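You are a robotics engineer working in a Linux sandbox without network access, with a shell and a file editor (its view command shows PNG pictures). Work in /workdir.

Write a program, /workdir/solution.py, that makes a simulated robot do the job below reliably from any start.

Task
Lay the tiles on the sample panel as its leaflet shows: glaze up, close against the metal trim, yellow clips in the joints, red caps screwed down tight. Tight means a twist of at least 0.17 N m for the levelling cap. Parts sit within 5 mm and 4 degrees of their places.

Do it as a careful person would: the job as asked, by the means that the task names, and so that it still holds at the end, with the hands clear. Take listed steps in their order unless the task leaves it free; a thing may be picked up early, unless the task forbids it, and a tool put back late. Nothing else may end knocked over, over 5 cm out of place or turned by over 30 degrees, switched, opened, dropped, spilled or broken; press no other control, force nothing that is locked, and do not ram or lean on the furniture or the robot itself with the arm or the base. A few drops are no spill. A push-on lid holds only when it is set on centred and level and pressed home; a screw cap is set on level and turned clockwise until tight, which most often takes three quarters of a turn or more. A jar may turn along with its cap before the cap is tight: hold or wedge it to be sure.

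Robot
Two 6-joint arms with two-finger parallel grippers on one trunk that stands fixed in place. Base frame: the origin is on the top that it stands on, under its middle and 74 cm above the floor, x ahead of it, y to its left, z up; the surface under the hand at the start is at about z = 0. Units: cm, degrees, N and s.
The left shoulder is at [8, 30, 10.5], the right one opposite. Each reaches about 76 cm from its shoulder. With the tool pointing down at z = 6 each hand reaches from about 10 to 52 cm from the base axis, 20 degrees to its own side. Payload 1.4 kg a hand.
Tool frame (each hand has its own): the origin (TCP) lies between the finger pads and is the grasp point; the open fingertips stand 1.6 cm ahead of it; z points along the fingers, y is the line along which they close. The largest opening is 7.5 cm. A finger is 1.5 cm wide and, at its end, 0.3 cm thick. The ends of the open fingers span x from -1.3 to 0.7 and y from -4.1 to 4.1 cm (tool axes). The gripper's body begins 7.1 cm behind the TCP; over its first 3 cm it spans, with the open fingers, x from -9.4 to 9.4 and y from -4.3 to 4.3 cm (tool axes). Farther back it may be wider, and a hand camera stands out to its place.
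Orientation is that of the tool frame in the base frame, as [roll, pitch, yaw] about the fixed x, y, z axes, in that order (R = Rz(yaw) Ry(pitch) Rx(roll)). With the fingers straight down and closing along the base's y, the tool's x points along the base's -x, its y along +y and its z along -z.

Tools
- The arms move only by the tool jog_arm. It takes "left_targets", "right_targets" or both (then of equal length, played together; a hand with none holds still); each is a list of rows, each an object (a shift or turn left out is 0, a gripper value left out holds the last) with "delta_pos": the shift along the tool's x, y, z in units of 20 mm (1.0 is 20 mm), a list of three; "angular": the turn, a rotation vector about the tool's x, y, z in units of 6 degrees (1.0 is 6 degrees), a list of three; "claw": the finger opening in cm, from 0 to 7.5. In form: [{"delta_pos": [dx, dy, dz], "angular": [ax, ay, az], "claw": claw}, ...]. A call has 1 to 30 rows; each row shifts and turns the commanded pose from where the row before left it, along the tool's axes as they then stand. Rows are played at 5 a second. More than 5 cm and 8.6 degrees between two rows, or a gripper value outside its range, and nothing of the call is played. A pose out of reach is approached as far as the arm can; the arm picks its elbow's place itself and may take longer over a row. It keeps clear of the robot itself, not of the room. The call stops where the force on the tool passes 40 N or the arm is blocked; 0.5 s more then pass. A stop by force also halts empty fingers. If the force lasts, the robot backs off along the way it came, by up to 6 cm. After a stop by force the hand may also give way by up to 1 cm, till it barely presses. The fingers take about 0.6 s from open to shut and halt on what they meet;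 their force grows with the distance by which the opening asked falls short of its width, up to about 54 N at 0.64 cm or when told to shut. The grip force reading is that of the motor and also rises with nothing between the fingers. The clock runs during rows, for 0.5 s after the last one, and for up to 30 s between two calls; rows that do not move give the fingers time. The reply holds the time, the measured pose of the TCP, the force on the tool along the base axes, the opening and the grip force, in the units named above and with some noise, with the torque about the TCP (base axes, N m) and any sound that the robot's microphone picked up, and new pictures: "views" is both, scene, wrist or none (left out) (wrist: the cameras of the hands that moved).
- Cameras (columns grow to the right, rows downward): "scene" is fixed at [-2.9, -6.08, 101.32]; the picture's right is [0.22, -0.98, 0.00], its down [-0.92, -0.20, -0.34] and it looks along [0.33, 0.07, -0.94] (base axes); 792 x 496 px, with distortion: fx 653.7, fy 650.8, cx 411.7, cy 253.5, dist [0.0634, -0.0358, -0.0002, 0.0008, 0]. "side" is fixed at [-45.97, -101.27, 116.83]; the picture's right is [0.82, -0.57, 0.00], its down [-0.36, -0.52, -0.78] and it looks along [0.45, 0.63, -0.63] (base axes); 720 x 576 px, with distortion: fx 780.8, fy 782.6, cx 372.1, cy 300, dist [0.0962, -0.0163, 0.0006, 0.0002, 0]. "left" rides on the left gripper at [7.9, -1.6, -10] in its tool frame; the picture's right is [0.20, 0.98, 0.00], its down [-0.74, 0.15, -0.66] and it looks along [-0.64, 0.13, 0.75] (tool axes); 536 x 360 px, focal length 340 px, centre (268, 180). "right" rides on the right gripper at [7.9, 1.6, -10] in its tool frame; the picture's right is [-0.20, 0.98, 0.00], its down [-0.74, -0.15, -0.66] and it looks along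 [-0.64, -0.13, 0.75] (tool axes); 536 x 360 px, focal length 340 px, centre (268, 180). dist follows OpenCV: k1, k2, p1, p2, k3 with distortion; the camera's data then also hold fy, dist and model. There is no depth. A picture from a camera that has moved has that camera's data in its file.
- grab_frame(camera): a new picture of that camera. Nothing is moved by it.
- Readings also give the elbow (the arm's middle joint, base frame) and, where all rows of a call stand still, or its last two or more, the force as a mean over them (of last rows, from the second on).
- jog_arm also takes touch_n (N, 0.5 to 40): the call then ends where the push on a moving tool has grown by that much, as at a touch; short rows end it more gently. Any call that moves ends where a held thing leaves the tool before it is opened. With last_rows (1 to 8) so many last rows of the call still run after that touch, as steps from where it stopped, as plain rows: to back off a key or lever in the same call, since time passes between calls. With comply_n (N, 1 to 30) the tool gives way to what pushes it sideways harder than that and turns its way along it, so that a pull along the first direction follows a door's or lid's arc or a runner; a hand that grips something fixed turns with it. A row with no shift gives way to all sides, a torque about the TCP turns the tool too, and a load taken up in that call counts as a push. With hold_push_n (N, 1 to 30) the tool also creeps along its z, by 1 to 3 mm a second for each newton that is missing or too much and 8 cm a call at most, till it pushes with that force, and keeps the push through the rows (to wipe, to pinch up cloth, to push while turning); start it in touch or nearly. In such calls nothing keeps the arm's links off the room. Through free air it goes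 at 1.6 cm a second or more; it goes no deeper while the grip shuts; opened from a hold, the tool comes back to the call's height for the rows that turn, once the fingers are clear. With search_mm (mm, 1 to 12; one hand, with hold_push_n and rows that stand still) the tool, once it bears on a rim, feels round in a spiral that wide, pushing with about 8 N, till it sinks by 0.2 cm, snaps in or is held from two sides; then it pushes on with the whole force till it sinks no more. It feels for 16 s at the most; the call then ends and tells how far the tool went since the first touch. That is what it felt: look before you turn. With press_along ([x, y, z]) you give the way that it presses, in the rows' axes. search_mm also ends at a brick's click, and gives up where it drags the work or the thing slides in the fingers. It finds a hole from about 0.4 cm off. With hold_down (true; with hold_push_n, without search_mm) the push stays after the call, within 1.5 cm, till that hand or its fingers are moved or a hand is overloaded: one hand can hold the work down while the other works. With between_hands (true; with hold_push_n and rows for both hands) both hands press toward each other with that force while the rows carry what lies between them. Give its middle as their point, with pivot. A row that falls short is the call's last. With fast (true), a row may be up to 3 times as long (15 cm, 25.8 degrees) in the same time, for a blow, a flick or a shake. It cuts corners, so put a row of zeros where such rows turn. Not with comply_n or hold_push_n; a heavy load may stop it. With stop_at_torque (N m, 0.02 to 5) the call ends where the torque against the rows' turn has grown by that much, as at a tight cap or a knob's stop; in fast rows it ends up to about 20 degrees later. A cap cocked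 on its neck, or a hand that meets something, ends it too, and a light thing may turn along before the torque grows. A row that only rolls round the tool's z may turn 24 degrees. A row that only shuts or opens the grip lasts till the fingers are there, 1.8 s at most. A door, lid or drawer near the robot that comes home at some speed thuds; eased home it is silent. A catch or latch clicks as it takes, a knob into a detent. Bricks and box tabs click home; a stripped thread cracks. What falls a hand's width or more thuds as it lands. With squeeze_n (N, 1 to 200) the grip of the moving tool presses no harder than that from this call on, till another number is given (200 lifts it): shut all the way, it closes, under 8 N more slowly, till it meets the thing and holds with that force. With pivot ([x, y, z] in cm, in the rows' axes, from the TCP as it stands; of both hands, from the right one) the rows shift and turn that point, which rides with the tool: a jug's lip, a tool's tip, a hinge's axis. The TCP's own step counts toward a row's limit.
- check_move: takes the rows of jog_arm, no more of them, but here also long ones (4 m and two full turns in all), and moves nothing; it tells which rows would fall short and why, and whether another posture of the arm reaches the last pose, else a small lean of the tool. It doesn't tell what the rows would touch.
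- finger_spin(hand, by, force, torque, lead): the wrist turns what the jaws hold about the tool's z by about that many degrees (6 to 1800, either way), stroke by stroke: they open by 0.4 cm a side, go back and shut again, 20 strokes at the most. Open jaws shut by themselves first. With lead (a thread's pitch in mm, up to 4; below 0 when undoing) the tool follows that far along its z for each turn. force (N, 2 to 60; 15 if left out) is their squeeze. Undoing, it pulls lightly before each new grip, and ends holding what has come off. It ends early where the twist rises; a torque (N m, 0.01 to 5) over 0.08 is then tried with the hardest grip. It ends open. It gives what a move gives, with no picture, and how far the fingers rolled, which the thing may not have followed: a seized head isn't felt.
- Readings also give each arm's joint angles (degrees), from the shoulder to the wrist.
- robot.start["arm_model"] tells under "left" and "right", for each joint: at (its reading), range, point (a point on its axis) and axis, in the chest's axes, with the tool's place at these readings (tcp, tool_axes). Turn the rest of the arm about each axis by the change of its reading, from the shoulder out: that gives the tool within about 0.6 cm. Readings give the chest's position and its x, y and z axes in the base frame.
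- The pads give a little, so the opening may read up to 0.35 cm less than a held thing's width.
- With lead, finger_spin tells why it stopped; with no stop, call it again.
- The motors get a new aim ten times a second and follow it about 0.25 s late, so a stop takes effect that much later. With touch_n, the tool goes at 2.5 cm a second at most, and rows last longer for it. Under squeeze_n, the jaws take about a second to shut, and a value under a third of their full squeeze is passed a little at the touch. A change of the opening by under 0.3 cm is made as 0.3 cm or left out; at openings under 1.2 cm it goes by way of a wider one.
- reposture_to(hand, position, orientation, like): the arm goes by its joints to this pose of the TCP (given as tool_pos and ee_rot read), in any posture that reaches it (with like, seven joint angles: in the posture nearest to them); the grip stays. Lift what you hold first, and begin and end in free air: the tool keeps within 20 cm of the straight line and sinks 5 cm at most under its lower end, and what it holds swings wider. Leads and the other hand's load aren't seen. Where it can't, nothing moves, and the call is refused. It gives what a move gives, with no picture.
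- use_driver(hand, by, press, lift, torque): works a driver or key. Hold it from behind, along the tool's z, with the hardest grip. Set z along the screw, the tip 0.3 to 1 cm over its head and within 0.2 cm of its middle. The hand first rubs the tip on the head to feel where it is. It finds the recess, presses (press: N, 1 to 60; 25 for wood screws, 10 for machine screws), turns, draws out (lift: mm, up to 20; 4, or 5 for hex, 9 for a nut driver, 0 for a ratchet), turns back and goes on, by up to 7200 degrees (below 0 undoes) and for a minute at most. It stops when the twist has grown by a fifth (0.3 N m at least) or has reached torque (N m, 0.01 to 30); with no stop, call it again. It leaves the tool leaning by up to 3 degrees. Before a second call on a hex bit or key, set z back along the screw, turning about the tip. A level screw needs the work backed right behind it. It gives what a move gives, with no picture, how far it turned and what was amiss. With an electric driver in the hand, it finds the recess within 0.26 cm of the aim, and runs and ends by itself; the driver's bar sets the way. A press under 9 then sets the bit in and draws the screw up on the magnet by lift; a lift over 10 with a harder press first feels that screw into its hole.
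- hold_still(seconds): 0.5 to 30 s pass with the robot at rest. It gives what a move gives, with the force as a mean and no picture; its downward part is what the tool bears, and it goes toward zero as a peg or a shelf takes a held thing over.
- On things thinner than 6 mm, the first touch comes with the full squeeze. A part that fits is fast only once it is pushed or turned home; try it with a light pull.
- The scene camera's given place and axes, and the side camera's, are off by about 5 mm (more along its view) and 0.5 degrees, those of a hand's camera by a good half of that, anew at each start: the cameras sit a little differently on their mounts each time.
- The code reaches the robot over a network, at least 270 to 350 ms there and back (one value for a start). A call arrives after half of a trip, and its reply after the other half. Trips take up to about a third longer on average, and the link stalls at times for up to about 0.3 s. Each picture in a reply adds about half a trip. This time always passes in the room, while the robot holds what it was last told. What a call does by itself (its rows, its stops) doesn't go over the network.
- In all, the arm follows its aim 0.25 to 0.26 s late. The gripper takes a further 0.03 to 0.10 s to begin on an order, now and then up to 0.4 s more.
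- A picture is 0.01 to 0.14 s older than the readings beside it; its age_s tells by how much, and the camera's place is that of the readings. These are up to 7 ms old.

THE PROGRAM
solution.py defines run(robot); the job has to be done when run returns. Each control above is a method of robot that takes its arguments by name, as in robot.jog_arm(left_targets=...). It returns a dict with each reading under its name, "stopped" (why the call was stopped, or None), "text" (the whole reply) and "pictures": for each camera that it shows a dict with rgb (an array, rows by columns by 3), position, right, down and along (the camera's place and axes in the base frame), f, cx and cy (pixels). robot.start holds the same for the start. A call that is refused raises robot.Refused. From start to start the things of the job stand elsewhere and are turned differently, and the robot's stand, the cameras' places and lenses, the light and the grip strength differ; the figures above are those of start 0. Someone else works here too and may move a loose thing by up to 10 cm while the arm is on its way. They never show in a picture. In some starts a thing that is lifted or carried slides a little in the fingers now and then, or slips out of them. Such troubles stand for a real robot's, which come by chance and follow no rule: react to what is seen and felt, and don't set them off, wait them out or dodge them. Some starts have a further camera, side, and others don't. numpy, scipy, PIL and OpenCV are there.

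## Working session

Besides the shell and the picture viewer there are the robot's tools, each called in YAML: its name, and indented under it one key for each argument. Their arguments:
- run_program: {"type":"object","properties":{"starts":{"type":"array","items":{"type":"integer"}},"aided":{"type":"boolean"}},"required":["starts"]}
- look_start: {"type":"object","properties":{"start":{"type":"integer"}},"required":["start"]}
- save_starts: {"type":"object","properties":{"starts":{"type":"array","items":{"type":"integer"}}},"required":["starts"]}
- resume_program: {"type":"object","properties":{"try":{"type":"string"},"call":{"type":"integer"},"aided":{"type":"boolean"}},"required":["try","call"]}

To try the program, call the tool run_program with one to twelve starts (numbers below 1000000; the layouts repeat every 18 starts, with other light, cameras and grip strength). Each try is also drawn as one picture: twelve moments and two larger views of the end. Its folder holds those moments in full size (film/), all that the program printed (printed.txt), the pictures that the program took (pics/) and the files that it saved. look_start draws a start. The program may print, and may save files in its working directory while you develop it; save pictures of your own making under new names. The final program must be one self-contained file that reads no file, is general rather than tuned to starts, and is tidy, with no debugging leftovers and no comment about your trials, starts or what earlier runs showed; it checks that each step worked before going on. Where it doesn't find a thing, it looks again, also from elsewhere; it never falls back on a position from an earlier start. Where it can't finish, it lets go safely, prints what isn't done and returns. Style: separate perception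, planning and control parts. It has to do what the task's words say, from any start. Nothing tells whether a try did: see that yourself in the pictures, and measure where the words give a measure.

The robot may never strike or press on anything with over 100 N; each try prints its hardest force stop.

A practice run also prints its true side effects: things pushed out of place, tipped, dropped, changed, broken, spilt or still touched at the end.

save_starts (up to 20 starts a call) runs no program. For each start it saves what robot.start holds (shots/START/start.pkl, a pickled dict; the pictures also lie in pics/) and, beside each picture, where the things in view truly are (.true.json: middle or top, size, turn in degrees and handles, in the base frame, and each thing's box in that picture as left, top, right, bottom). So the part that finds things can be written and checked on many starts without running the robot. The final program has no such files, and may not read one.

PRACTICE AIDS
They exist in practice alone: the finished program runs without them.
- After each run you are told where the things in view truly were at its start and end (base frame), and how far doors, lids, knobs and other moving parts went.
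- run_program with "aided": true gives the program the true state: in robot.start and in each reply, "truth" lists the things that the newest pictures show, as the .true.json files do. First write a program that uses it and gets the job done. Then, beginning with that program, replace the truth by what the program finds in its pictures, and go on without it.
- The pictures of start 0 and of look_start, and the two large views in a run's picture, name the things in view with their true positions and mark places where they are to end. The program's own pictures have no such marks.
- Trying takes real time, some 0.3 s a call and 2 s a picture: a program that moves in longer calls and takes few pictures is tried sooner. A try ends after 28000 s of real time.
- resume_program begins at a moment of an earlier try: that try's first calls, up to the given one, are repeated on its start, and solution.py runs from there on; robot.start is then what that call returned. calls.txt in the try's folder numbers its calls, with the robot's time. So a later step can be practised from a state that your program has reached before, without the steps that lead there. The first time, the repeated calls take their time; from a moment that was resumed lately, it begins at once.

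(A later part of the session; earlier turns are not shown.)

```bash
cd /workdir && cat src/35_finders.py src/40_state.py
```

```text
# ======================================================================================
# Perception: finding things without a close guess
# ======================================================================================

def camera_mount(views):
    """Where a hand's camera sits in the tool's frame, from its views of the fingers.
    The views' pose is the camera's nominal place."""
    start = search_edges(views[-1], finger_edges, np.eye(4), step_grid(*[(0.8, 0.08)] * 3, None, None, None), span=2)
    fit = fit_edges(views, finger_edges, np.eye(4), spread(0.25, 0.25 * DEG), start=start,
                    reaches=(5, 4, 3, 2, 2), noise=0.6)
    return inv(fit.pose) @ views[-1].pose if fit.share > 0.6 else None


def search_panel(view, pose, covered):
    """The panel's pose in a hand's view when the guess is centimetres and degrees off. The
    ribs' vanishing point gives their direction, their pattern the place across them, and
    their ends the place along them."""
    camera, light = inv(pose) @ view.pose, view.channel("bright")
    rays = view.rays(view.pixel_grid()) @ view.pose[:3, :3]

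    def on_ribs():
        ways = rays @ camera[:3, :3].T
        spots = camera[:3, 3] + ways * (RIB_TOP - camera[2, 3]) / np.minimum(ways[..., 2:], -1e-3)
        return ((spots[..., :2] > (-17.2, -33)) & (spots[..., :2] < (-1, 2))).all(2) & (view.free > 0) & ~covered

    smooth = cv2.GaussianBlur(light, (0, 0), 1)
    across, down = cv2.Sobel(smooth, cv2.CV_32F, 1, 0) / 8, cv2.Sobel(smooth, cv2.CV_32F, 0, 1) / 8
    xx, xy, yy = (cv2.GaussianBlur(image, (0, 0), 2.5) for image in (across * across, across * down, down * down))
    lined = on_ribs() & (np.hypot(xx - yy, 2 * xy) > np.maximum(1e-4, 0.8 * (xx + yy)))
    if lined.sum() < 1500:
        return None
    slant = 0.5 * np.arctan2(2 * xy, xx - yy)[lined]
    planes = unit(np.cross(rays[lined], np.c_[-np.sin(slant), np.cos(slant), 0 * slant]))
    direction = camera[0, :3]
    for width in (0.1, 0.07, 0.04, 0.02, 0.02, 0.01, 0.01):
        weights = 1 / (1 + (planes @ direction / width) ** 2) ** 2
        least = np.linalg.eigh((planes * weights[:, None]).T @ planes)[1][:, 0]
        direction = least * np.sign(least @ direction)
    pivot = apply(camera, 12.7 * EZ)
    camera = turn_about(pivot, turn_onto(camera[:3, :3] @ direction, EX)) @ camera

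    def bearing_bin(y, depth):
        return np.clip((np.arctan2(y, depth) + 1.6) * 1000, 0, 3199).astype(int)

    ribbed = on_ribs()
    ways = rays[ribbed] @ camera[:3, :3].T
    bins = bearing_bin(ways[:, 1], -ways[:, 2])
    counts = gaussian_filter1d(np.bincount(bins, minlength=3200).astype(float), 1.5)
    profile = gaussian_filter1d(np.bincount(bins, light[ribbed], 3200), 1.5) / np.maximum(counts, 1e-6)
    lines = np.r_[RIBS, np.add.outer(LANES, (-0.7, 0, 0.7)).ravel()] + np.array([0, -0.5, 0.5])[:, None] * RIB_PITCH
    shifts = step_grid(None, (3.2, 0.08), (1.6, 0.12), None, None, None)[:, :3]
    choices = []
    for roll in np.arange(-7, 7.1, 0.5) * DEG:
        turned = turn_about(pivot, rotation(roll * EX)) @ camera
        eyes = (turned[:3, 3] + shifts)[:, None, None]
        bins = np.clip(bearing_bin(lines - eyes[..., 1], eyes[..., 2] - RIB_TOP) - round(roll * 1000), 0, 3199)
        seen, rises = (counts[bins] > 3).all(1), profile[bins[:, :1]] - profile[bins[:, 1:]]
        score = ((np.clip(rises.min(1), -0.1, 0.1) * seen)[:, :len(RIBS)].sum(1)
                 - (np.clip(np.abs(rises).sum(1), 0, 0.1) * seen)[:, len(RIBS):].sum(1))
        choices.append((score.max(), shifted(turned, shifts[score.argmax()])))
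    pose = view.pose @ inv(max(choices, key=lambda choice: choice[0])[1])

    def ridges(x):
        points = np.stack(np.broadcast_arrays(x[:, None, None], lines[:, :len(RIBS)], RIB_TOP), -1)
        pixels = view.project(apply(pose, points))
        values = sample(light, pixels)
        shown = (sample(view.free * ~covered, pixels) > 0.99).all(1)
        return np.where(shown, np.clip((values[:, :1] - values[:, 1:]).min(1), 0, 0.1), np.nan)

    slides = np.arange(-3.5, 3.5, 0.05)
    score = sum(np.nansum(ridges(slides + end + inward) - ridges(slides + end - inward), 1)
                for end, inward in zip(RIB_ENDS, (0.25, -0.25)))
    return pose @ make_pose(slides[gaussian_filter1d(score, 2).argmax()] * EX)


def resting_turns(kind):
    """The ways in which a clip or a cap may stand, lean or lie."""
    headings = np.arange(0, 360, 15) * DEG
    leans = [rotation(22 * DEG * np.array([np.cos(a), np.sin(a), 0])) for a in headings[::3]]
    if kind is CAP:
        return ([np.eye(3), rotation(np.pi * EX)] + leans
                + [rotation(a * EZ) @ rotation(tilt * DEG * EX) for a in headings for tilt in (60, 102)])
    return ([rotation(a * EZ) @ lean for a in headings[:12] for lean in [np.eye(3)] + leans]
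            + [rotation(a * EZ) @ rotation(lying * DEG) for a in headings for lying in (100 * EX, 113 * EY)])


def resting_pose(kind, turn, middle, level):
    """The pose with that turn whose middle is over a point and whose lowest point is at a level."""
    return make_pose(np.r_[(middle - turn @ kind.middle)[:2], level - (kind.corners @ turn[2]).min()], turn)


def colour_mask(view, kind):
    mask = (view.channel(kind.colour) * view.free > 0.5).astype(np.uint8)
    return cv2.morphologyEx(mask, cv2.MORPH_CLOSE, np.ones((3, 3), np.uint8)) > 0


def silhouette(view, kind, pose, margin=0):
    return view.cover([apply(pose, piece) for piece in kind.pieces], margin) & (view.free > 0)


def overlap(first, second):
    return (first & second).sum() / max((first | second).sum(), 1)


def centre_of(mask):
    moments = cv2.moments(mask.astype(np.uint8), True)
    return np.array([moments["m10"], moments["m01"]]) / max(moments["m00"], 1) + 0.5


def blobs(view, mask, height):
    """The mask's patches as (a pixel of it, its place at that height, the area that it covers there)."""
    count, labels, stats, centres = cv2.connectedComponentsWithStats(mask.astype(np.uint8))
    for label in np.flatnonzero(stats[:, cv2.CC_STAT_AREA] >= 30):
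        if label:
            place = view.on_level(centres[label] + 0.5, height)
            depth = (place - view.pose[:3, 3]) @ view.pose[:3, 2]
            slant = depth / norm(place - view.pose[:3, 3])
            area = stats[label, cv2.CC_STAT_AREA] * (depth / view.focal[0]) ** 2 * slant
            yield labels == label, place, area


def fit_blob(view, kind, patch, level, blockers):
    """The pose in which a clip or a cap best explains a patch of its colour, and how well."""
    height = level + kind.middle[2]
    middle = view.on_level(centre_of(patch), height)
    piece = view.around(middle, 4.2)
    if piece is None:
        return None, 0.0
    left, top = np.round(view.centre - piece.centre).astype(int)
    patch = patch[top:, left:][:piece.free.shape[0], :piece.free.shape[1]]
    guesses = []
    for turn in resting_turns(kind):
        pose = resting_pose(kind, turn, middle, level)
        for _ in range(2):
            shape = silhouette(piece, kind, pose)
            if shape.any():
                pose = shifted(pose, middle - piece.on_level(centre_of(shape), height))
        guesses.append((overlap(silhouette(piece, kind, pose), patch), pose))
    guesses.sort(key=lambda guess: -guess[0])
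    fits = [fit_edges([piece], part_edges(kind), pose, spread((1, 1, 0.6), 15 * DEG), blockers, reaches=(9, 7, 5, 3, 2, 2))
            for _, pose in guesses[:6]]
    scores = [overlap(silhouette(piece, kind, fit.pose), patch) + 0.3 * fit.share for fit in fits]
    return fits[int(np.argmax(scores))], max(scores) / 1.3


class TopView:
    """A level plane of the bench as the scene camera sees it, drawn from straight above."""

    STEP, SIZE, MIDDLE = 0.25, 560, np.array([30.0, 5.0])

    def __init__(self, view, height):
        cells = np.moveaxis(np.indices((self.SIZE, self.SIZE)), 0, -1)
        self.places = self.MIDDLE + (cells - (self.SIZE - 1) / 2) * self.STEP
        self.pixels = view.project(np.dstack([self.places, np.full(cells.shape[:2], height)]))
        self.height = height

    def mean(self, image, size, offset=(0, 0)):
        """At each cell, the mean over a rectangle that lies at an offset from it."""
        rows, columns = np.maximum(1, np.round(np.array(size) / self.STEP)).astype(int) | 1
        return np.roll(cv2.blur(image, (columns, rows)), -np.round(np.array(offset) / self.STEP).astype(int), (0, 1))

    def best(self, images, score, yaws):
        """For each cell the best score over the yaws, and that yaw. score takes the images,
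        turned so that a thing with the yaw lies along their axes."""
        flat = [sample(image, self.pixels) for image in images]
        middle, size = ((self.SIZE - 1) / 2,) * 2, (self.SIZE,) * 2
        scores = []
        for yaw in yaws:
            turn = cv2.getRotationMatrix2D(middle, -yaw / DEG, 1)
            turned = score(*(cv2.warpAffine(image, turn, size) for image in flat))
            scores.append(cv2.warpAffine(turned, turn, size, flags=cv2.INTER_LINEAR | cv2.WARP_INVERSE_MAP))
        return np.max(scores, 0), np.asarray(yaws)[np.argmax(scores, 0)]

    def sides(self, image, free, size, limits):
        """For a rectangle at each cell, how much the image rises inward across each of its four sides."""
        rises = []
        for axis in (0, 1):
            rise = np.clip(np.roll(image, 2, axis) - np.roll(image, -2, axis), -limits[1], limits[1])
            rise *= np.roll(free, 2, axis) * np.roll(free, -2, axis) > 0.99
            length = np.roll((0, 0.9 * size[1 - axis]), axis)
            for sign in (1, -1):
                offset = np.roll((sign * size[axis] / 2, 0), axis)
                rises.append(self.mean(np.clip(sign * rise, *limits), length, offset))
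        return np.array(rises)

    def pose_at(self, score, yaws, level):
        cell = np.unravel_index(score.argmax(), score.shape)
        return flat_pose(np.r_[self.places[cell], level], yaws[cell]), score[cell]


def find_panel(view):
    """The panel's pose in the scene picture: a grey, ribbed rectangle on the wooden board."""
    top, size = TopView(view, SLAB_TOP), (PANEL_HIGH - PANEL_LOW)[:2]

    def score(grey, light, free):
        slopes = [np.minimum(np.abs(np.roll(light, 1, axis) - light), 0.08) * (free > 0.99) for axis in (0, 1)]
        return top.sides(grey, free, size, (-0.1, 0.3)).mean(0) + 6 * top.mean(slopes[1] - slopes[0], size - 2)

    images = view.log[..., 2] - view.log[..., 0], view.channel("bright"), view.free
    middle, quality = top.pose_at(*top.best(images, score, np.arange(-40, 40.1, 1.25) * DEG), 0.0)
    return middle @ make_pose(-PANEL_MIDDLE * (1, 1, 0)), quality


def find_tiles(view, kind, allowed):
    """Poses of this colour's tiles in the scene picture, best first. allowed tells where to look."""
    top = TopView(view, RACK_TOP + TILE[2])
    tint = view.channel("green")

    def score(colour, green, free):
        rises = top.sides(colour, free, TILE, (-0.1, 0.35))
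        inside = top.mean(green, 0.7 * TILE[:2])
        return (rises.min(0) + rises.mean(0)) / 2 * ((inside > 0.12) == (kind is GREEN))

    scores, yaws = top.best((view.channel(kind.colour), tint, view.free), score, np.arange(-90, 90, 3) * DEG)
    scores *= allowed(top.places)
    while True:
        pose, quality = top.pose_at(scores, yaws, RACK_TOP)
        if quality < 0.17:
            return
        yield pose, quality
        scores *= (np.abs((top.places - pose[:2, 3]) @ pose[:2, :2]) > (4, 11)).any(2)


# ======================================================================================
# Perception: what is known of the arms and the bench
# ======================================================================================

class Setback(Exception):
    """A step did not work; it may be tried again after a new look."""


class Calibration:
    """A Kalman filter over the panel's place and over what each arm's readings miss: for each
    joint an offset and a give under the hand's weight, a shift of the arm's base, and a small
    drift of the tool that fades as it travels. Its frame is the scene camera's base frame."""

    OFFSETS, GIVES, BASE, DRIFT = slice(0, 6), slice(6, 12), slice(12, 15), slice(15, 21)
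    ARM = {"left": np.arange(21), "right": np.arange(21, 42)}
    PANEL = np.arange(42, 45)
    GIVE = np.array([0, 0.01, 0.02, 0.075, 0.08, 0.05]) * DEG
    DRIFT_SPREAD = np.r_[[0.1] * 3, [0.25 * DEG] * 3]
    HAND_MASS_AT, USUAL_LEVERS = (-3, 0, -10), np.array([0, 35, 24, 0, 0, 0])

    def __init__(self, start):
        self.chains = {hand: Chain(start, hand) for hand in HANDS}
        arm = np.r_[np.zeros(6), self.GIVE, np.zeros(9)]
        doubt = np.r_[np.array([0.7, 0.6, 0.6, 2.5, 2, 2]) * DEG, 0.3 * self.GIVE + 0.01 * DEG, 1.3, 1.3, 0.3,
                      self.DRIFT_SPREAD]
        self.state = np.r_[arm, arm, np.zeros(3)]
        self.covariance = np.diag(np.r_[doubt, doubt, np.zeros(3)] ** 2)
        self.last_seen_from = {hand: np.eye(4) for hand in HANDS}

    def panel(self, state=None):
        x, y, yaw = (self.state if state is None else state)[self.PANEL]
        return flat_pose((x, y, 0), yaw)

    def place_panel(self, pose):
        self.state[self.PANEL] = pose[0, 3], pose[1, 3], yaw_of(pose)
        self.covariance[self.PANEL] = self.covariance[:, self.PANEL] = 0
        self.doubt_panel(0.4, 1.2 * DEG)

    def doubt_panel(self, shift, turn):
        """Allows for the panel having slid, and having turned about its middle."""
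        swing = turn * np.r_[np.cross(EZ, -self.panel()[:3, :3] @ PANEL_MIDDLE)[:2], 1]
        self.covariance[np.ix_(self.PANEL, self.PANEL)] += np.diag([shift ** 2, shift ** 2, 0]) + np.outer(swing, swing)

    def bends(self, hand, angles, state=None):
        """By how much the joints truly stand off these readings."""
        arm = (self.state if state is None else state)[self.ARM[hand]]
        pose, points, axes = self.chains[hand].forward(angles)
        levers = self.chains[hand].jacobian(make_pose(apply(pose, self.HAND_MASS_AT)), points, axes)[2]
        return arm[self.OFFSETS] - arm[self.GIVES] * (levers + self.USUAL_LEVERS)

    def tool(self, hand, angles, reading=None, state=None):
        """The tool's true pose at these joint readings; its own reading is finer than theirs."""
        arm, chain = (self.state if state is None else state)[self.ARM[hand]], self.chains[hand]
        pose = chain.forward(angles + self.bends(hand, angles, state))[0]
        if reading is not None:
            pose = pose @ inv(chain.forward(angles)[0]) @ reading
        return shifted(nudged(pose, arm[self.DRIFT]), arm[self.BASE])

    def angles_for(self, hand, tool, seed=None):
        """The joint readings at which the tool is truly at this pose, limits aside, or None."""
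        arm = self.state[self.ARM[hand]]
        true = self.chains[hand].inverse(nudged(shifted(tool, -arm[self.BASE]), -arm[self.DRIFT]), seed)
        return None if true is None else true - self.bends(hand, true - self.bends(hand, true))
< truncated lines 287-289 >
...drift fade for the way that the tool has come since its last look."""
        way = step_between(self.last_seen_from[hand], reading)
        kept = 0.95 * np.exp(-norm(way[:3]) / 20 - norm(way[3:]) / (70 * DEG))
        drift = self.ARM[hand][self.DRIFT]
        self.state[drift] *= kept
        self.covariance[drift] *= kept
        self.covariance[:, drift] *= kept
        self.covariance[drift, drift] += (1 - kept ** 2) * self.DRIFT_SPREAD ** 2
        self.last_seen_from[hand] = reading

    def slopes(self, hand, angles):
        """How the panel's pose, as seen from the hand, changes with each part of the state."""
        tool, panel = self.tool(hand, angles), self.panel()
        slopes = np.zeros((6, len(self.state)))
        for i in np.r_[self.ARM[hand], self.PANEL]:
            state = self.state.copy()
            state[i] += 1e-5
            slopes[:, i] = step_between(panel, tool @ inv(self.tool(hand, angles, None, state)) @ self.panel(state)) / 1e-5
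        return slopes

    def expected_spread(self, slopes):
        return slopes @ self.covariance @ slopes.T

    def surprise(self, slopes, seen):
        step = step_between(self.panel(), seen)
        return step @ np.linalg.solve(self.expected_spread(slopes), step)

    def absorb(self, hand, angles, slopes, fit):
        """Takes in a fit of the panel that was made with the expected spread as its prior."""
        expected, tool = self.expected_spread(slopes), self.tool(hand, angles)
        gain = self.covariance @ slopes.T @ inv(expected)
        for _ in range(3):
            self.state += gain @ step_between(tool @ inv(self.tool(hand, angles)) @ self.panel(), fit.pose)
        self.covariance -= gain @ (expected - fit.covariance) @ gain.T
        self.covariance = (self.covariance + self.covariance.T) / 2


class Part:
    """A tile, clip or cap. It is sure once a hand's camera has measured its pose."""

    def __init__(self, kind, pose, sure=False):
        self.kind, self.pose, self.sure = kind, pose, sure
        self.slot, self.held = None, False

    @property
    def middle(self):
        return apply(self.pose, self.kind.middle)

    @property
    def loose(self):
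        return self.slot is None and not self.held


class Bench:
    """Where the board, the panel and the parts are."""

    def __init__(self, calibration):
        self.calibration, self.board, self.parts = calibration, np.eye(4), []

    @property
    def panel(self):
        return self.calibration.panel()

    def loose(self, kind):
        return [part for part in self.parts if part.kind is kind and part.loose]

    def carry_along(self, former_panel):
        """Moves what lies on the panel with it, after the panel's pose has changed."""
        for part in self.parts:
            if part.slot is not None:
                part.pose = self.panel @ inv(former_panel) @ part.pose

    def in_work_area(self, places):
        local = (np.asarray(places)[..., :2] - self.board[:2, 3]) @ self.board[:2, :2]
        return ((local > BOARD[0][:2] - (26, 6)) & (local < BOARD[1][:2] + (5, 6))).all(-1)

    def levels_at(self, point):
        """The heights of the level faces that a part here may stand on, the likeliest first."""
        def within(pose, low, high, margin):
            local = apply(inv(pose), point)[:2]
            return (local > low[:2] - margin).all() and (local < high[:2] + margin).all()

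        if within(self.panel, PANEL_LOW, PANEL_HIGH, 0):
            return [RIB_TOP, SLAB_TOP, TILE_TOP]
        if any(within(self.board, *rack, 1) for rack in RACKS):
            return [RACK_TOP, BOARD_TOP]
        return [BOARD_TOP] if within(self.board, *BOARD, 0) else [0.0]

    def blockers(self, but=None):
        """The boxes that may hide something from a camera."""
        boxes = [(self.panel, *trim) for trim in TRIMS]
        boxes.append((self.panel, PANEL_LOW + 0.15, PANEL_HIGH - 0.15))
        for part in self.parts:
            if part is not but and (part.sure or part.kind.shape == "tile"):
                boxes += [(part.pose, low - 0.04, high + 0.04) for low, high in part.kind.boxes]
        return boxes

    def note(self, kind, pose, sure):
        """Enters a loose part, in place of one of its kind that was thought to be about there."""
        middle = apply(pose, kind.middle)
        near = [part for part in self.loose(kind) if norm((part.middle - middle)[:2]) < 2.2]
        if not near:
            self.parts.append(Part(kind, pose, sure))
            return self.parts[-1]
        part = min(near, key=lambda part: norm(part.middle - middle))
        if sure or not part.sure or norm((part.middle - middle)[:2]) > 1.5:
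            part.pose, part.sure = pose, sure
        return part


class Eyes:
    """Takes pictures and keeps the calibration and the bench up to date with them."""

    HELD_SPREAD = {"tile": spread((0.5, 0.1, 0.2), np.array([2, 4, 1.2]) * DEG),
                   "clip": spread((0.4, 0.15, 0.2), np.array([2, 5, 2]) * DEG),
                   "cap": spread((0.4, 0.12, 0.2), np.array([2.5, 5, 1]) * DEG)}

    def __init__(self, link, bench):
        self.link, self.bench, self.calibration = link, bench, bench.calibration
        pictures = link.robot.start["pictures"]
        self.given_mounts = {hand: inv(link.tools[hand]) @ View(pictures[hand]).pose for hand in HANDS}
        self.mounts, self.finger_views = dict(self.given_mounts), {hand: [] for hand in HANDS}

    def learn_mount(self, arm, picture):
        view = View(picture, arm.opening)
        view.pose = self.given_mounts[arm.hand]
        self.finger_views[arm.hand].append(view)
        mount = camera_mount(self.finger_views[arm.hand])
        if mount is not None:
            self.mounts[arm.hand] = mount

    def look(self, arm, learn_mount=False):
        """A hand's view, posed on the bench. Measures the part in the hand and the panel on the way."""
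        picture = self.link.picture(arm.hand)
        if learn_mount:
            self.learn_mount(arm, picture)
        view = View(picture, arm.opening)
        self.link.tools[arm.hand] = view.pose @ inv(self.given_mounts[arm.hand])
        view.pose = self.mounts[arm.hand]
        view.mask_gripper(np.eye(4))
        if arm.load is not None:
            self.measure_load(arm, view)
        self.calibration.arrive(arm.hand, arm.reading)
        view.pose = arm.tool @ self.mounts[arm.hand]
        view.shows_panel = self.measure_panel(arm, view)
        if arm.load is not None:
            arm.load.pose = view.pose @ inv(self.mounts[arm.hand]) @ arm.in_hand
        return view

    def measure_load(self, arm, view):
        kind = arm.load.kind
        edges, doubt = part_edges(kind), self.HELD_SPREAD[kind.shape]
        fit = fit_edges([view], edges, arm.in_hand, doubt, reaches=(8, 6, 4, 3, 2, 2))
        if fit.share < 0.85 or kind.shape == "tile":
            steps = step_grid((2.4, 0.2), None, (0.8, 0.2), None, (16 * DEG, 2 * DEG), None)
            start = search_edges(view, edges, arm.in_hand, steps)
            other = fit_edges([view], edges, start, doubt, reaches=(6, 4, 3, 2, 2))
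            fit = other if other.agreed > fit.agreed + 3 else fit
        if fit.share < 0.5 or fit.agreed < 15:
            raise Setback(f"the {kind.name} is not seen in the hand")
        arm.in_hand = fit.pose
        view.load_fit = fit

    def measure_panel(self, arm, view):
        """Fits the panel if enough of it shows, and corrects the calibration and the view's pose."""
        calibration, former = self.calibration, self.bench.panel
        if arm.load is not None:
            arm.load.pose = arm.tool @ arm.in_hand
        blockers = self.bench.blockers()[:2] + self.bench.blockers()[3:]
        points = apply(former, np.vstack([edge[0] for edge in panel_edges(view, former)]))
        if (view.shows(points) & ~hidden(view.pose[:3, 3], points, blockers)).sum() < 70:
            return False
        slopes = calibration.slopes(arm.hand, arm.angles)
        expected = calibration.expected_spread(slopes)

        def fit_from(start, doubt):
            moved = [(start @ inv(former) @ pose, *size) for pose, *size in blockers]
            if arm.load is not None:
                moved += [(arm.load.pose, *size) for size in arm.load.kind.boxes]
            return fit_edges([view], panel_edges, former, doubt, moved, start)

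        wide = expected + spread(1.0, 1.5 * DEG)
        fits = [fit_from(former, expected)]
        if fits[0].share < 0.9:
            start = search_edges(view, panel_edges, former, step_grid((1.2, 0.3), (1.6, 0.08), None, None, None, None),
                                 blockers, span=2)
            fits.append(fit_from(start, wide))
        if max(fit.share for fit in fits) < 0.85:
            covered = view.cover([apply(pose, box(*size)) for pose, *size in blockers[2:]], 4)
            start = search_panel(view, former, covered)
            if start is not None:
                fits.append(fit_from(start, wide))
        best = max(fits, key=lambda fit: 1.5 * fit.agreed - 0.5 * fit.looked - 2 * min(calibration.surprise(slopes, fit.pose), 35))
        view.panel_fit = best
        if best.share < 0.65 or best.agreed < 60:
            return False
        if calibration.surprise(slopes, best.pose) > 30:
            calibration.doubt_panel(1.0, 3 * DEG)
        fit = fit_from(best.pose, calibration.expected_spread(slopes))
        calibration.absorb(arm.hand, arm.angles, slopes, fit)
        self.bench.carry_along(former)
        view.pose = arm.tool @ self.mounts[arm.hand]
        return True

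    def shown_share(self, view, part, pose=None):
        """How much of a part's outline lies in the free part of the view."""
        pose = part.pose if pose is None else pose
        points = apply(pose, np.vstack([edge[0] for edge in part_edges(part.kind)(view, pose)]))
        return (view.shows(points) & ~hidden(view.pose[:3, 3], points, self.bench.blockers(part))).mean()

    def settled(self, view, kind, fit, blockers):
        """The fit with the part flat on the face under it, if that suits the picture as well."""
        level = min(self.bench.levels_at(fit.pose[:3, 3]), key=lambda level: abs(level - fit.pose[2, 3]))
        if tilt_of(fit.pose) > 9 * DEG or abs(level - fit.pose[2, 3]) > 0.7:
            return fit
        flat = flat_pose(view.on_level(view.project(fit.pose[:3, 3]), level), yaw_of(fit.pose))
        doubt = spread((0.5, 0.5, 0.03 if view.shows_panel else 0.1), np.array([0.3, 0.3, 5]) * DEG)
        other = fit_edges([view], part_edges(kind, blockers), flat, doubt, blockers, reaches=(4, 3, 2, 2))
        return other if other.agreed >= 0.85 * fit.agreed else fit

    def measure(self, view, part, within=0.0):
        """Measures a part that is about where it is thought to be, give or take so much."""
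        blockers = self.bench.blockers(part)
        edges, start = part_edges(part.kind, blockers), part.pose
        if within:
            turn = (6 * DEG, 1.5 * DEG) if part.kind is not CAP else None
            start = search_edges(view, edges, start, step_grid((within, 0.15), (within, 0.15), None, None, None, turn), blockers)
        fit = fit_edges([view], edges, start, spread((0.5, 0.5, 0.3), np.array([3, 3, 5]) * DEG), blockers,
                        reaches=(7, 5, 3, 2, 2))
        fit = view.part_fit = self.settled(view, part.kind, fit, blockers)
        if fit.share < 0.6 or fit.agreed < 25:
            return False
        part.pose, part.sure = fit.pose, True
        return True

    def unexplained(self, view, kind, margin):
        """The kind's colour in the view, without the parts that are laid or held."""
        mask = colour_mask(view, kind)
        for part in self.bench.parts:
            if part.kind is kind and not part.loose:
                mask &= ~silhouette(view, kind, part.pose, margin)
        return mask

    def detect(self, view):
        """Measures each loose clip and cap that a hand's view shows whole."""
        for kind in (CLIP, CAP):
            for patch, place, area in blobs(view, self.unexplained(view, kind, 6), 2.0):
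                if not (1.5 < area < 25 and norm(place - view.pose[:3, 3]) < 27 and self.bench.in_work_area(place)):
                    continue
                near = min(self.bench.loose(kind), key=lambda part: norm(part.middle - place), default=None)
                near = near if near is not None and norm((near.middle - place)[:2]) < 3 else Part(kind, np.eye(4))
                blockers = self.bench.blockers(near)
                fit, quality = fit_blob(view, kind, patch, self.bench.levels_at(place)[0], blockers)
                if quality > 0.78 and self.shown_share(view, near, fit.pose) > 0.85:
                    self.bench.note(kind, self.settled(view, kind, fit, blockers).pose, True)

    def scene(self, picture, arms):
        view = View(picture)
        for arm in arms:
            view.free[view.cover(arm.hulls())] = 0
        return view

    def find_panel(self, view):
        pose, quality = find_panel(view)
        if quality < 0.2:
            raise Setback("the panel is not seen")
        former = self.bench.panel
        self.calibration.place_panel(pose)
        self.bench.carry_along(former)

    def find_loose_parts(self, view):
        """Makes the list of loose parts agree with the scene picture."""
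        bench, found = self.bench, []
        for kind in KINDS:
            missing = (3 if kind.shape == "tile" else 4) - sum(p.kind is kind and not p.loose for p in bench.parts)
            if kind.shape == "tile":
                def allowed(places):
                    inside = bench.in_work_area(places)
                    for part in bench.parts:
                        if part.kind is kind and part.slot is not None:
                            inside &= (np.abs((places - part.pose[:2, 3]) @ part.pose[:2, :2]) > (3, 9)).any(2)
                    return inside

                places = [(pose[:3, 3], yaw_of(pose)) for pose, _ in itertools.islice(find_tiles(view, kind, allowed), missing)]
                height = RACK_TOP
            else:
                patches = [(place, area) for _, place, area in blobs(view, self.unexplained(view, kind, 4), 1.5)
                           if 2.2 < area < 30 and bench.in_work_area(place)]
                patches.sort(key=lambda patch: norm(patch[0] - apply(bench.board, PANEL_MIDDLE - 12 * EX)))
                places, height = [(place, 0.0) for place, _ in patches[:missing + 1]], 1.5 - kind.middle[2]
            for place, yaw in places:
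                level, eye = bench.levels_at(place)[0], view.pose[:3, 3]
                place = place + (level - height) * (place - eye) / (place - eye)[2]
                found.append(bench.note(kind, flat_pose(np.r_[place[:2], level], yaw), False))
        bench.parts = [part for part in bench.parts if part in found or not part.loose]
```

```bash
cd /workdir && cat src/50_planning.py src/60_control.py
```

```text
# ======================================================================================
# Planning
# ======================================================================================

def tool_pose(tip, heading, lean=0.0):
    """The tool with its fingertips at a point, its camera looking along the heading, and its
    fingers leaning that way from straight down."""
    turn = rotation(heading * EZ) @ rotation(-lean * EY) @ np.diag([-1.0, 1, -1])
    return make_pose(tip - FINGERTIP * turn[:, 2], turn)


def backed(tool, distance):
    return shifted(tool, -distance * tool[:3, 2])


def wire(corners, spacing):
    """Points along the edges of a box, or of a piece given as two sections of four corners."""
    pairs = [(i, i + 4) for i in range(4)] + [(i + k, (i + 1) % 4 + k) for i in range(4) for k in (0, 4)]
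    return np.vstack([corners] + [along(corners[i], corners[j], int(norm(corners[i] - corners[j]) / spacing))[0]
                                  for i, j in pairs])


def box_wire(low, high, spacing):
    return wire(box(low, high)[[0, 1, 3, 2, 4, 5, 7, 6]], spacing)


@functools.lru_cache(maxsize=None)
def gripper_points(opening):
    fingers = [wire(piece, 0.5 if piece[:, 2].max() > -2 else 1.0) for piece in finger_pieces(opening)]
    points = np.vstack(fingers + [box_wire(*PALM, 1.5), box_wire(*CAMERA_BODY, 1.8)])
    return np.unique(points.round(2), axis=0)


def part_points(kind):
    return kind.corners if kind is CAP else np.vstack([box_wire(*size, 0.6) for size in kind.boxes])


class Obstacles:
    """Upright prisms, each a rectangle grown by a radius. Fingertips may come close to the
    top of those that parts lie on."""

    TALL, NEAR = 99.0, 0.3

    def __init__(self, bench, but=()):
        self.rows = []
        self.add_box(bench.board, (-200, -200, 0), (200, 200, 0), self.NEAR)
        for size in (BOARD, *RACKS):
            self.add_box(bench.board, *size, self.NEAR)
        self.add_box(bench.panel, PANEL_LOW, np.r_[PANEL_HIGH[:2], RIB_TOP], self.NEAR)
        for trim in TRIMS:
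            self.add_box(bench.panel, *trim)
        for start, top in ((3.3, 1.5), (4.4, 4), (6.2, 8), (8.8, 13), (11.8, 26)):
            self.add_box(bench.board, (start, -60, 0), (40, 30, top))
        self.add_post((0, 0), 5.0, 3.0)
        self.add_post((0, 0), 3.8, self.TALL)
        for chain in bench.calibration.chains.values():
            self.add_box(make_pose(chain.base * (1, 1, 0)), (-6, -11, 0), (4.5, 11, 2.2))
        for part in bench.parts:
            if part.held or part in but:
                continue
            if part.kind.shape != "tile" and not part.sure:
                self.add_post(part.middle, 2.8, part.pose[2, 3] + 4.6)
            elif part.kind is CAP and tilt_of(part.pose) < 35 * DEG:
                for radius, height in ((SKIRT_RADIUS, 1.0), (NECK_RADIUS + 0.1, CAP_HEIGHT)):
                    self.add_post(apply(part.pose, 0.8 * height * EZ), radius, apply(part.pose, ring(radius, height))[:, 2].max())
            else:
                for size in part.kind.boxes:
                    self.add_box(part.pose, *size)
        self.rows = np.array(self.rows, np.float32)

    def add_post(self, centre, radius, top):
        self.rows.append((centre[0], centre[1], 1, 0, 0, 0, radius, top, 0))

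    def add_box(self, pose, low, high, allowance=0.0):
        corners = apply(pose, box(low, high))
        centre, size, angle = cv2.minAreaRect(corners[:, :2].astype(np.float32))
        self.rows.append((*centre, np.cos(angle * DEG), np.sin(angle * DEG), size[0] / 2, size[1] / 2, 0,
                          corners[:, 2].max(), allowance))

    def gaps(self, points):
        """How far each point is beside each prism, and how far above it."""
        x, y, cosine, sine, half_x, half_y, radius, top, _ = self.rows.T
        points = points.astype(np.float32)
        dx, dy = points[:, :1] - x, points[:, 1:2] - y
        beside = np.hypot(np.maximum(np.abs(dx * cosine + dy * sine) - half_x, 0),
                          np.maximum(np.abs(dy * cosine - dx * sine) - half_y, 0)) - radius
        return beside, points[:, 2:] - top

    def clearance(self, points):
        beside, above = self.gaps(points)
        return np.maximum(np.where(beside > 0, beside, -9), above + self.rows[:, 8]).min()

    def lift(self, points, side, height):
        """How much higher the points must be to pass with these margins over all that is not tall."""
        beside, above = self.gaps(points)
        return max(0.0, ((height - above) * (beside < side) * (self.rows[:, 7] < self.TALL)).max())


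class Grip:
    """A way to hold a part: the tool's pose in the part's frame, and the part's width between the pads."""

    def __init__(self, height, heading, lean, width, cost=0.0):
        self.pose = tool_pose((height + BLADE * abs(np.sin(lean * DEG))) * EZ, heading * DEG, lean * DEG)
        self.width, self.cost = width, cost + (lean / 14) ** 2
        self.opening = min(width + (2.8 if width < 2 else 2.2), WIDEST)


GRIPS = {"tile": [Grip(0.15, 90, lean, TILE[0]) for lean in (0, 8, 16, 24, 32, -12)],
         "clip": [Grip(2.0, heading, lean, width, cost) for lean in (0, 10, 20, 30, -12, -24)
                  for heading, width, cost in ((90, STEM[0], 0), (0, STEM[1], 5))],
         "cap": [Grip(1.6, 0, lean, 2 * NECK_RADIUS) for lean in (0, 12, 24, -15)]}
SYMMETRIES = {shape: [flat_pose((0, 0, 0), yaw * DEG) for yaw in range(0, 360, step)]
              for shape, step in (("tile", 180), ("clip", 180), ("cap", 20))}
SKEWS = {"tile": [[(0, 0, 0)]],
         "clip": [[(0, 0, 0)], list(itertools.product((0, -15, 15), (0,), (0, -18, 18))),
                  list(itertools.product((0, -25, 25), (0,), (0, -30, 30)))],
         "cap": [[(0, 0, 0)], [(-15, 0, 0), (15, 0, 0)]]}


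class Planner:
    """Chooses hands, grips, viewpoints and paths."""

    CLEAR, HOVER, UNREACHABLE = 0.3, 3.5, 30.0
    PARKED = np.array([62, -28, 108, 62, 90, 0]) * DEG

    def __init__(self, bench):
        self.bench, self.calibration, self.chains = bench, bench.calibration, bench.calibration.chains

    def parked(self, hand):
        return self.PARKED * (SIDE[hand] * np.sign(self.chains[hand].axes[0, 2]), 1, 1, 1, 1, 1)

    def posture(self, hand, tool, seed=None):
        """The joint readings for a true pose of the tool, or None if it is beyond the joints' limits."""
        chain = self.chains[hand]
        if seed is None and (norm(tool[:2, 3] - chain.base[:2]) > 68 or abs(chain.seed(tool)[5]) > 135 * DEG):
            return None
        angles = self.calibration.angles_for(hand, tool, seed)
        return angles if angles is not None and chain.slack(angles) >= 0 else None

    def room(self, hand, angles, points):
        """How far points of the tool stay from the arm's own column and upper arm."""
        tool, joints, _ = self.chains[hand].forward(angles)
        points, gaps = apply(tool, points), []
        for first, second in ((joints[0] * (1, 1, 0), joints[1]), (joints[1], joints[2])):
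            share = np.clip((points - first) @ (second - first) / norm(second - first) ** 2, 0, 1)
            gaps.append(norm(points - first - np.outer(share, second - first), axis=1).min())
        return min(gaps) - 5.3

    def strain(self, hand, angles):
        """A cost that grows near the joints' limits and with the wrist turned far."""
        return max(0.0, 1 - self.chains[hand].slack(angles) / (12 * DEG)) ** 2 * 2 + 0.15 * angles[5] ** 2

    def reach_cost(self, hand, tools, opening, obstacles):
        """What it costs to pass through these tool poses; None if one is out of reach or not clear."""
        angles, cost = None, 0.0
        for tool in tools:
            angles = self.posture(hand, tool, angles)
            if angles is None or self.room(hand, angles, gripper_points(round(opening, 1))) < 0:
                return None
            cost = max(cost, self.strain(hand, angles))
        clearance = min(obstacles.clearance(apply(tool, gripper_points(round(opening, 1)))) for tool in tools)
        return cost + 3 * max(0.0, 0.45 - clearance) if clearance >= self.CLEAR else None

    def take(self, hand, part, grip, obstacles):
        """The cost of taking a part with this grip, and the tool's pose in the part's frame. A light
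        part may be taken askew, since the pads turn it square as they shut."""
        options = []
        for skews in SKEWS[part.kind.shape]:
            for symmetry, skew in itertools.product(SYMMETRIES[part.kind.shape], skews):
                relative = symmetry @ grip.pose @ turn_about(0.7 * EZ, rotation(np.array(skew) * DEG))
                tool = part.pose @ relative
                if tool[2, 2] < -0.7:
                    cost = self.reach_cost(hand, (tool, backed(tool, self.HOVER)), grip.opening, obstacles)
                    if cost is not None:
                        options.append((cost + (norm(skew) / 14) ** 2, relative))
            if options or grip.width == STEM[1]:
                break
        return min(options, key=lambda option: option[0], default=None)

    def lay(self, hand, slot, grip_pose, width, obstacles):
        """The cost of laying a part that is held so, and the pose in which it is set down."""
        shape, options = slot.kind.shape, []
        for short in {"tile": (1.2, 1.6, 2.0), "clip": (2.6,), "cap": (0.0,)}[shape]:
            for symmetry in SYMMETRIES[shape]:
                pose = self.bench.panel @ shifted(slot.pose, -short * EX) @ symmetry
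                tool = pose @ grip_pose
                tools = [tool, shifted(tool, (3.6 if shape == "cap" else 2.0) * EZ)]
                if shape == "clip":
                    tools.append(shifted(tool, short * self.bench.panel[:3, 0]))
                cost = self.reach_cost(hand, tools, width + 0.7, obstacles)
                if cost is not None:
                    options.append((cost + short, pose))
            if options:
                break
        return min(options, key=lambda option: option[0], default=None)

    def takes(self, part, grips):
        obstacles = Obstacles(self.bench, [part])
        options = {(hand, grip): self.take(hand, part, grip, obstacles) for hand in HANDS for grip in grips}
        return {key: option for key, option in options.items() if option is not None}

    def lays(self, slot, but):
        stems = [part for part in self.bench.parts if slot.kind is CAP and part.kind is CLIP]
        obstacles = Obstacles(self.bench, but + stems)
        options = {(hand, grip): self.lay(hand, slot, grip.pose, grip.width, obstacles)
                   for hand in HANDS for grip in GRIPS[slot.kind.shape]}
        return {key: option for key, option in options.items() if option is not None}

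    def route(self, takes, lays):
        """The cheapest (cost, hand, grip, tool's pose at the part) that serves both to take and to lay."""
        options = [(cost + lays[hand, grip][0] + grip.cost, hand, grip, relative)
                   for (hand, grip), (cost, relative) in takes.items() if (hand, grip) in lays]
        return min(options, key=lambda option: option[0], default=(self.UNREACHABLE, None, None, None))

    def choose(self, slots):
        """The part for the first of these slots, so that the others can be served too, and its route."""
        parts = self.bench.loose(slots[0].kind)
        takes = [self.takes(part, GRIPS[part.kind.shape]) for part in parts]
        routes = [[self.route(take, lays) for take in takes] for lays in (self.lays(slot, parts) for slot in slots[:len(parts)])]
        order = min(itertools.permutations(range(len(parts)), len(routes)),
                    key=lambda order: sum(row[i][0] for row, i in zip(routes, order)) + 0.05 * routes[0][order[0]][0])
        return (parts[order[0]], *routes[0][order[0]][1:])

    def viewpoints(self, hand, target, heading=None, lean=15 * DEG, distance=7.5, opening=WIDEST):
        """Tool poses from which the hand's camera sees a point, with their costs, the best first."""
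        obstacles, options = Obstacles(self.bench), []
        for own_heading, own_lean in itertools.product(np.arange(-180, 180, 15) * DEG, np.array([-15, 0, 15, 30]) * DEG):
            tool = tool_pose(np.zeros(3), own_heading, own_lean)
            tool[:3, 3] = target - tool[:3, :3] @ (-1.5, 0, distance)
            angles = self.posture(hand, tool)
            body = gripper_points(opening)
            if angles is not None and min(obstacles.clearance(apply(tool, body)), self.room(hand, angles, body)) > 1.0:
                aside = 0 if heading is None else 2 * (1 - np.cos(own_heading - heading))
                options.append((self.strain(hand, angles) + 2 * aside + 3 * (own_lean - lean) ** 2, tool))
        return sorted(options, key=lambda option: option[0])

    def pusher(self, hand, contact, direction, travel, part, near):
        """The pose in which the shut fingers touch a tile's side to push it, near a given pose."""
        obstacles, options = Obstacles(self.bench, [part]), []
        for turn, lean in itertools.product((90, -90), (0, 8, 16, 24, 32, -12)):
            heading = np.arctan2(direction[1], direction[0]) + turn * DEG
            tool = tool_pose(contact + (0.2 + BLADE * abs(np.sin(lean * DEG))) * EZ - 0.4 * direction, heading, lean * DEG)
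            tool = shifted(tool, 0.4 * np.array([np.cos(heading), np.sin(heading), 0]))
            tools = [shifted(tool, 1.5 * EZ - 0.7 * direction), shifted(tool, -0.7 * direction), shifted(tool, travel * direction)]
            cost = self.reach_cost(hand, tools, 0.0, obstacles)
            if cost is not None:
                options.append((cost + (lean / 20) ** 2 + norm(step_between(near, tool)[3:]), tool))
        return min(options, key=lambda option: option[0], default=None)

    def path(self, hand, start, goal, opening, load=None):
        """Three runs of postures: up from the start, across above all things, and down to the goal.
        load holds the points of a carried part in the tool's frame."""
        chain, obstacles = self.chains[hand], Obstacles(self.bench)
        body = gripper_points(round(opening, 1))
        body = body if load is None else np.vstack([body, load])
        way = step_between(chain.forward(start)[0], chain.forward(goal)[0])
        count = 2 + int(max(norm(way[:3]) / 1.2, np.abs(goal - start).max() / (4 * DEG)))
        line = start + np.linspace(0, 1, count)[:, None] * (goal - start)

        def raised(angles, height, outward=0.0):
            pose = chain.forward(angles)[0]
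            shift = height * EZ + outward * unit((pose[:3, 3] - chain.base) * (1, 1, 0))
            return chain.nearest(shifted(pose, shift), angles) if norm(shift) > 0.01 else angles

        def widened(detours, needs):
            slope = 0.5 * np.maximum(np.abs(np.subtract.outer(np.arange(count), np.arange(count))) - 1, 0)
            return (np.where(needs > 0, detours + needs, detours) - slope).max(1)

        across, heights, outwards = line, np.zeros(count), np.zeros(count)
        for _ in range(4):
            lifts = np.array([obstacles.lift(apply(self.calibration.tool(hand, angles), body), 1.2, 1.5) for angles in across])
            pinches = np.array([-self.room(hand, angles, body) for angles in across])
            if max(lifts.max(), pinches.max()) < 0.25:
                break
            heights, outwards = widened(heights, lifts), widened(outwards, pinches)
            outwards[[0, -1]] = 0
            across = [raised(*detour) for detour in zip(line, heights, outwards)]
        if min(obstacles.clearance(apply(self.calibration.tool(hand, angles), body)) for angles in across) < 0:
            raise Setback("no clear path is found")
        up, down = ([raised(end, height) for height in np.linspace(0, top, 2 + int(top))]
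                    for end, top in ((start, heights[0]), (goal, heights[-1])))
        return ([up] if heights[0] > 0.05 else []) + [across] + ([down[::-1]] if heights[-1] > 0.05 else [])


# ======================================================================================
# Control
# ======================================================================================

class Link:
    """The robot and its newest readings."""

    def __init__(self, robot):
        self.robot, self.readings, self.tools = robot, {}, {}
        self.take_in(robot.start)

    def take_in(self, reply):
        self.readings.update(reply)
        for hand in HANDS:
            if f"{hand}_ee_rot" in reply:
                roll, pitch, yaw = np.array(reply[f"{hand}_ee_rot"]) * DEG
                turn = rotation(yaw * EZ) @ rotation(pitch * EY) @ rotation(roll * EX)
                self.tools[hand] = make_pose(reply[f"{hand}_tool_pos"], turn)

    def call(self, control, **arguments):
        try:
            reply = getattr(self.robot, control)(**arguments)
        except self.robot.Refused as refusal:
            raise Setback(f"{control} is refused: {refusal}") from refusal
        self.take_in(reply)
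        return reply

    def picture(self, camera):
        return self.call("grab_frame", camera=camera)["pictures"][camera]


def paced(poses, speed):
    """One pose a row along a run of poses, easing in and out. speed is in cm a row."""
    steps = np.array([step_between(first, second) for first, second in zip(poses, poses[1:])])
    efforts = np.maximum(norm(steps[:, :3], axis=1) / speed, norm(steps[:, 3:], axis=1) / (7.5 * DEG))
    marks = np.r_[0, np.cumsum(efforts + 1e-9)]
    if marks[-1] < 0.5:
        return [poses[-1]]
    strides = np.r_[0.5, np.ones(int(np.ceil(max(0, marks[-1] - 0.9)))), 0.4]
    places = np.interp(np.cumsum(strides) / strides.sum() * marks[-1], marks, np.arange(len(poses)))
    return [between(poses[int(p)], poses[int(p) + 1], p % 1) for p in places[:-1]] + [poses[-1]]


class Arm:
    """One arm. Its methods take true poses of the tool; the command is kept in the readings' terms."""

    def __init__(self, link, hand, planner):
        self.link, self.hand, self.planner = link, hand, planner
        self.calibration, self.chain = planner.calibration, planner.chains[hand]
        self.command, self.trim = self.reading, np.zeros(6)
        self.load, self.in_hand = None, np.eye(4)

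    @property
    def reading(self):
        return self.link.tools[self.hand]

    @property
    def angles(self):
        return np.array(self.link.readings[f"{self.hand}_joint angles"])[self.chain.used] * DEG

    @property
    def opening(self):
        return float(self.link.readings[f"{self.hand}_grip_width"])

    @property
    def tool(self):
        return self.calibration.tool(self.hand, self.angles, self.reading)

    def hulls(self):
        """Rough convex pieces of the whole arm."""
        points, ball = self.chain.forward(self.angles)[1], box((-3.5,) * 3, (3.5,) * 3)
        links = [np.vstack([first + ball, second + ball]) for first, second in zip(points, points[1:])]
        return links + [apply(self.reading, gripper_points(WIDEST))]

    def play(self, commands, claw=None, **options):
        """Sends the commands, one a row. Gives why the robot stopped, or None."""
        rows = []
        for before, after in zip([self.command] + commands, commands):
            step = step_between(np.eye(4), inv(before) @ after)
            rows.append({"delta_pos": (step[:3] / 2).tolist(), "angular": (step[3:] / (6 * DEG)).tolist()})
        if claw is not None:
            rows[0]["claw"] = float(np.clip(claw, 0, WIDEST))
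        for first in range(0, len(rows), 30):
            reply = self.link.call("jog_arm", **{f"{self.hand}_targets": rows[first:first + 30]}, **options)
            self.command = commands[first:first + 30][-1]
            if reply["stopped"]:
                self.command, self.trim = self.reading, np.zeros(6)
                return reply["stopped"]
        return None

    def run(self, commands, claw=None, **options):
        stop = self.play(commands, claw, **options)
        if stop:
            raise Setback(f"the {self.hand} arm stopped: {stop}")

    def command_for(self, tool):
        angles = self.calibration.angles_for(self.hand, tool, self.angles)
        if angles is None or self.chain.slack(angles) < -2.5 * DEG:
            raise Setback(f"a pose is out of the {self.hand} arm's reach")
        return nudged(self.chain.forward(angles)[0], self.trim)

    def straight(self, tools, speed):
        commands = [self.command]
        for tool in tools:
            commands += paced([commands[-1], self.command_for(tool)], speed)
        return commands[1:]

    def glide(self, *tools, speed=1.0, claw=None, wait=0):
        """Moves in straight lines through the poses."""
        commands = self.straight(tools, speed)
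        self.run(commands + commands[-1:] * wait, claw)

    def settle(self, tool, tolerance=0.08, tries=3):
        """Trims the command until the tool stands at a pose in free air."""
        for _ in range(tries):
            error = step_between(self.tool, tool)
            if norm(error[:2]) < tolerance and abs(error[2]) < 1.5 * tolerance and norm(error[3:]) < 0.8 * DEG:
                return
            self.correct(0.8)
            self.glide(tool)

    def correct(self, gain=1.0):
        """Notes how far the tool trails its command in free air, for the moves that follow."""
        lag = step_between(self.reading, self.command)
        if norm(lag[:3]) > 1.5 or norm(lag[3:]) > 4 * DEG:
            raise Setback(f"the {self.hand} hand is held up")
        self.trim = self.trim + gain * (lag - self.trim)

    def advance(self, tool, direction, lead):
        """Pushes on to a pose with the command at most so far ahead. Gives how far the tool stays short."""
        ahead = 0.1
        while True:
            self.glide(shifted(tool, ahead * direction), speed=0.35)
            short = (tool - self.tool)[:3, 3] @ direction
            if short < 0.07 or ahead >= lead:
                return short
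            ahead = min(lead, ahead + short + 0.05)

    def relax(self):
        """Takes the command back to where the tool is, so that it presses on nothing."""
        self.run(paced([self.command, self.reading], 1.0))
        self.trim = np.zeros(6)

    def grip(self, opening, **options):
        self.run([self.command], opening, **options)

    def travel(self, goal, claw=None):
        """Goes over all things to a posture."""
        start = self.chain.inverse(self.command, self.angles)
        load = None if self.load is None else apply(self.in_hand, part_points(self.load.kind))
        runs = self.planner.path(self.hand, self.angles if start is None else start, goal, max(self.opening, claw or 0), load)
        commands = [self.command]
        for postures in runs:
            poses = [commands[-1]] + [self.chain.forward(angles)[0] for angles in postures[1:]]
            commands += paced(poses, 3.0 if len(postures) > 8 else 1.6)
        self.trim = np.zeros(6)
        self.run(commands[1:] + commands[-1:], claw)
        self.correct(0.5)

    def go_to(self, tool, claw=None):
        angles = self.planner.posture(self.hand, tool)
        if angles is None:
            raise Setback(f"a pose is out of the {self.hand} arm's reach")
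        self.travel(angles, claw)

    def park(self):
        goal = self.planner.parked(self.hand)
        if np.abs(self.angles - goal).max() > 5 * DEG:
            self.travel(goal)
```

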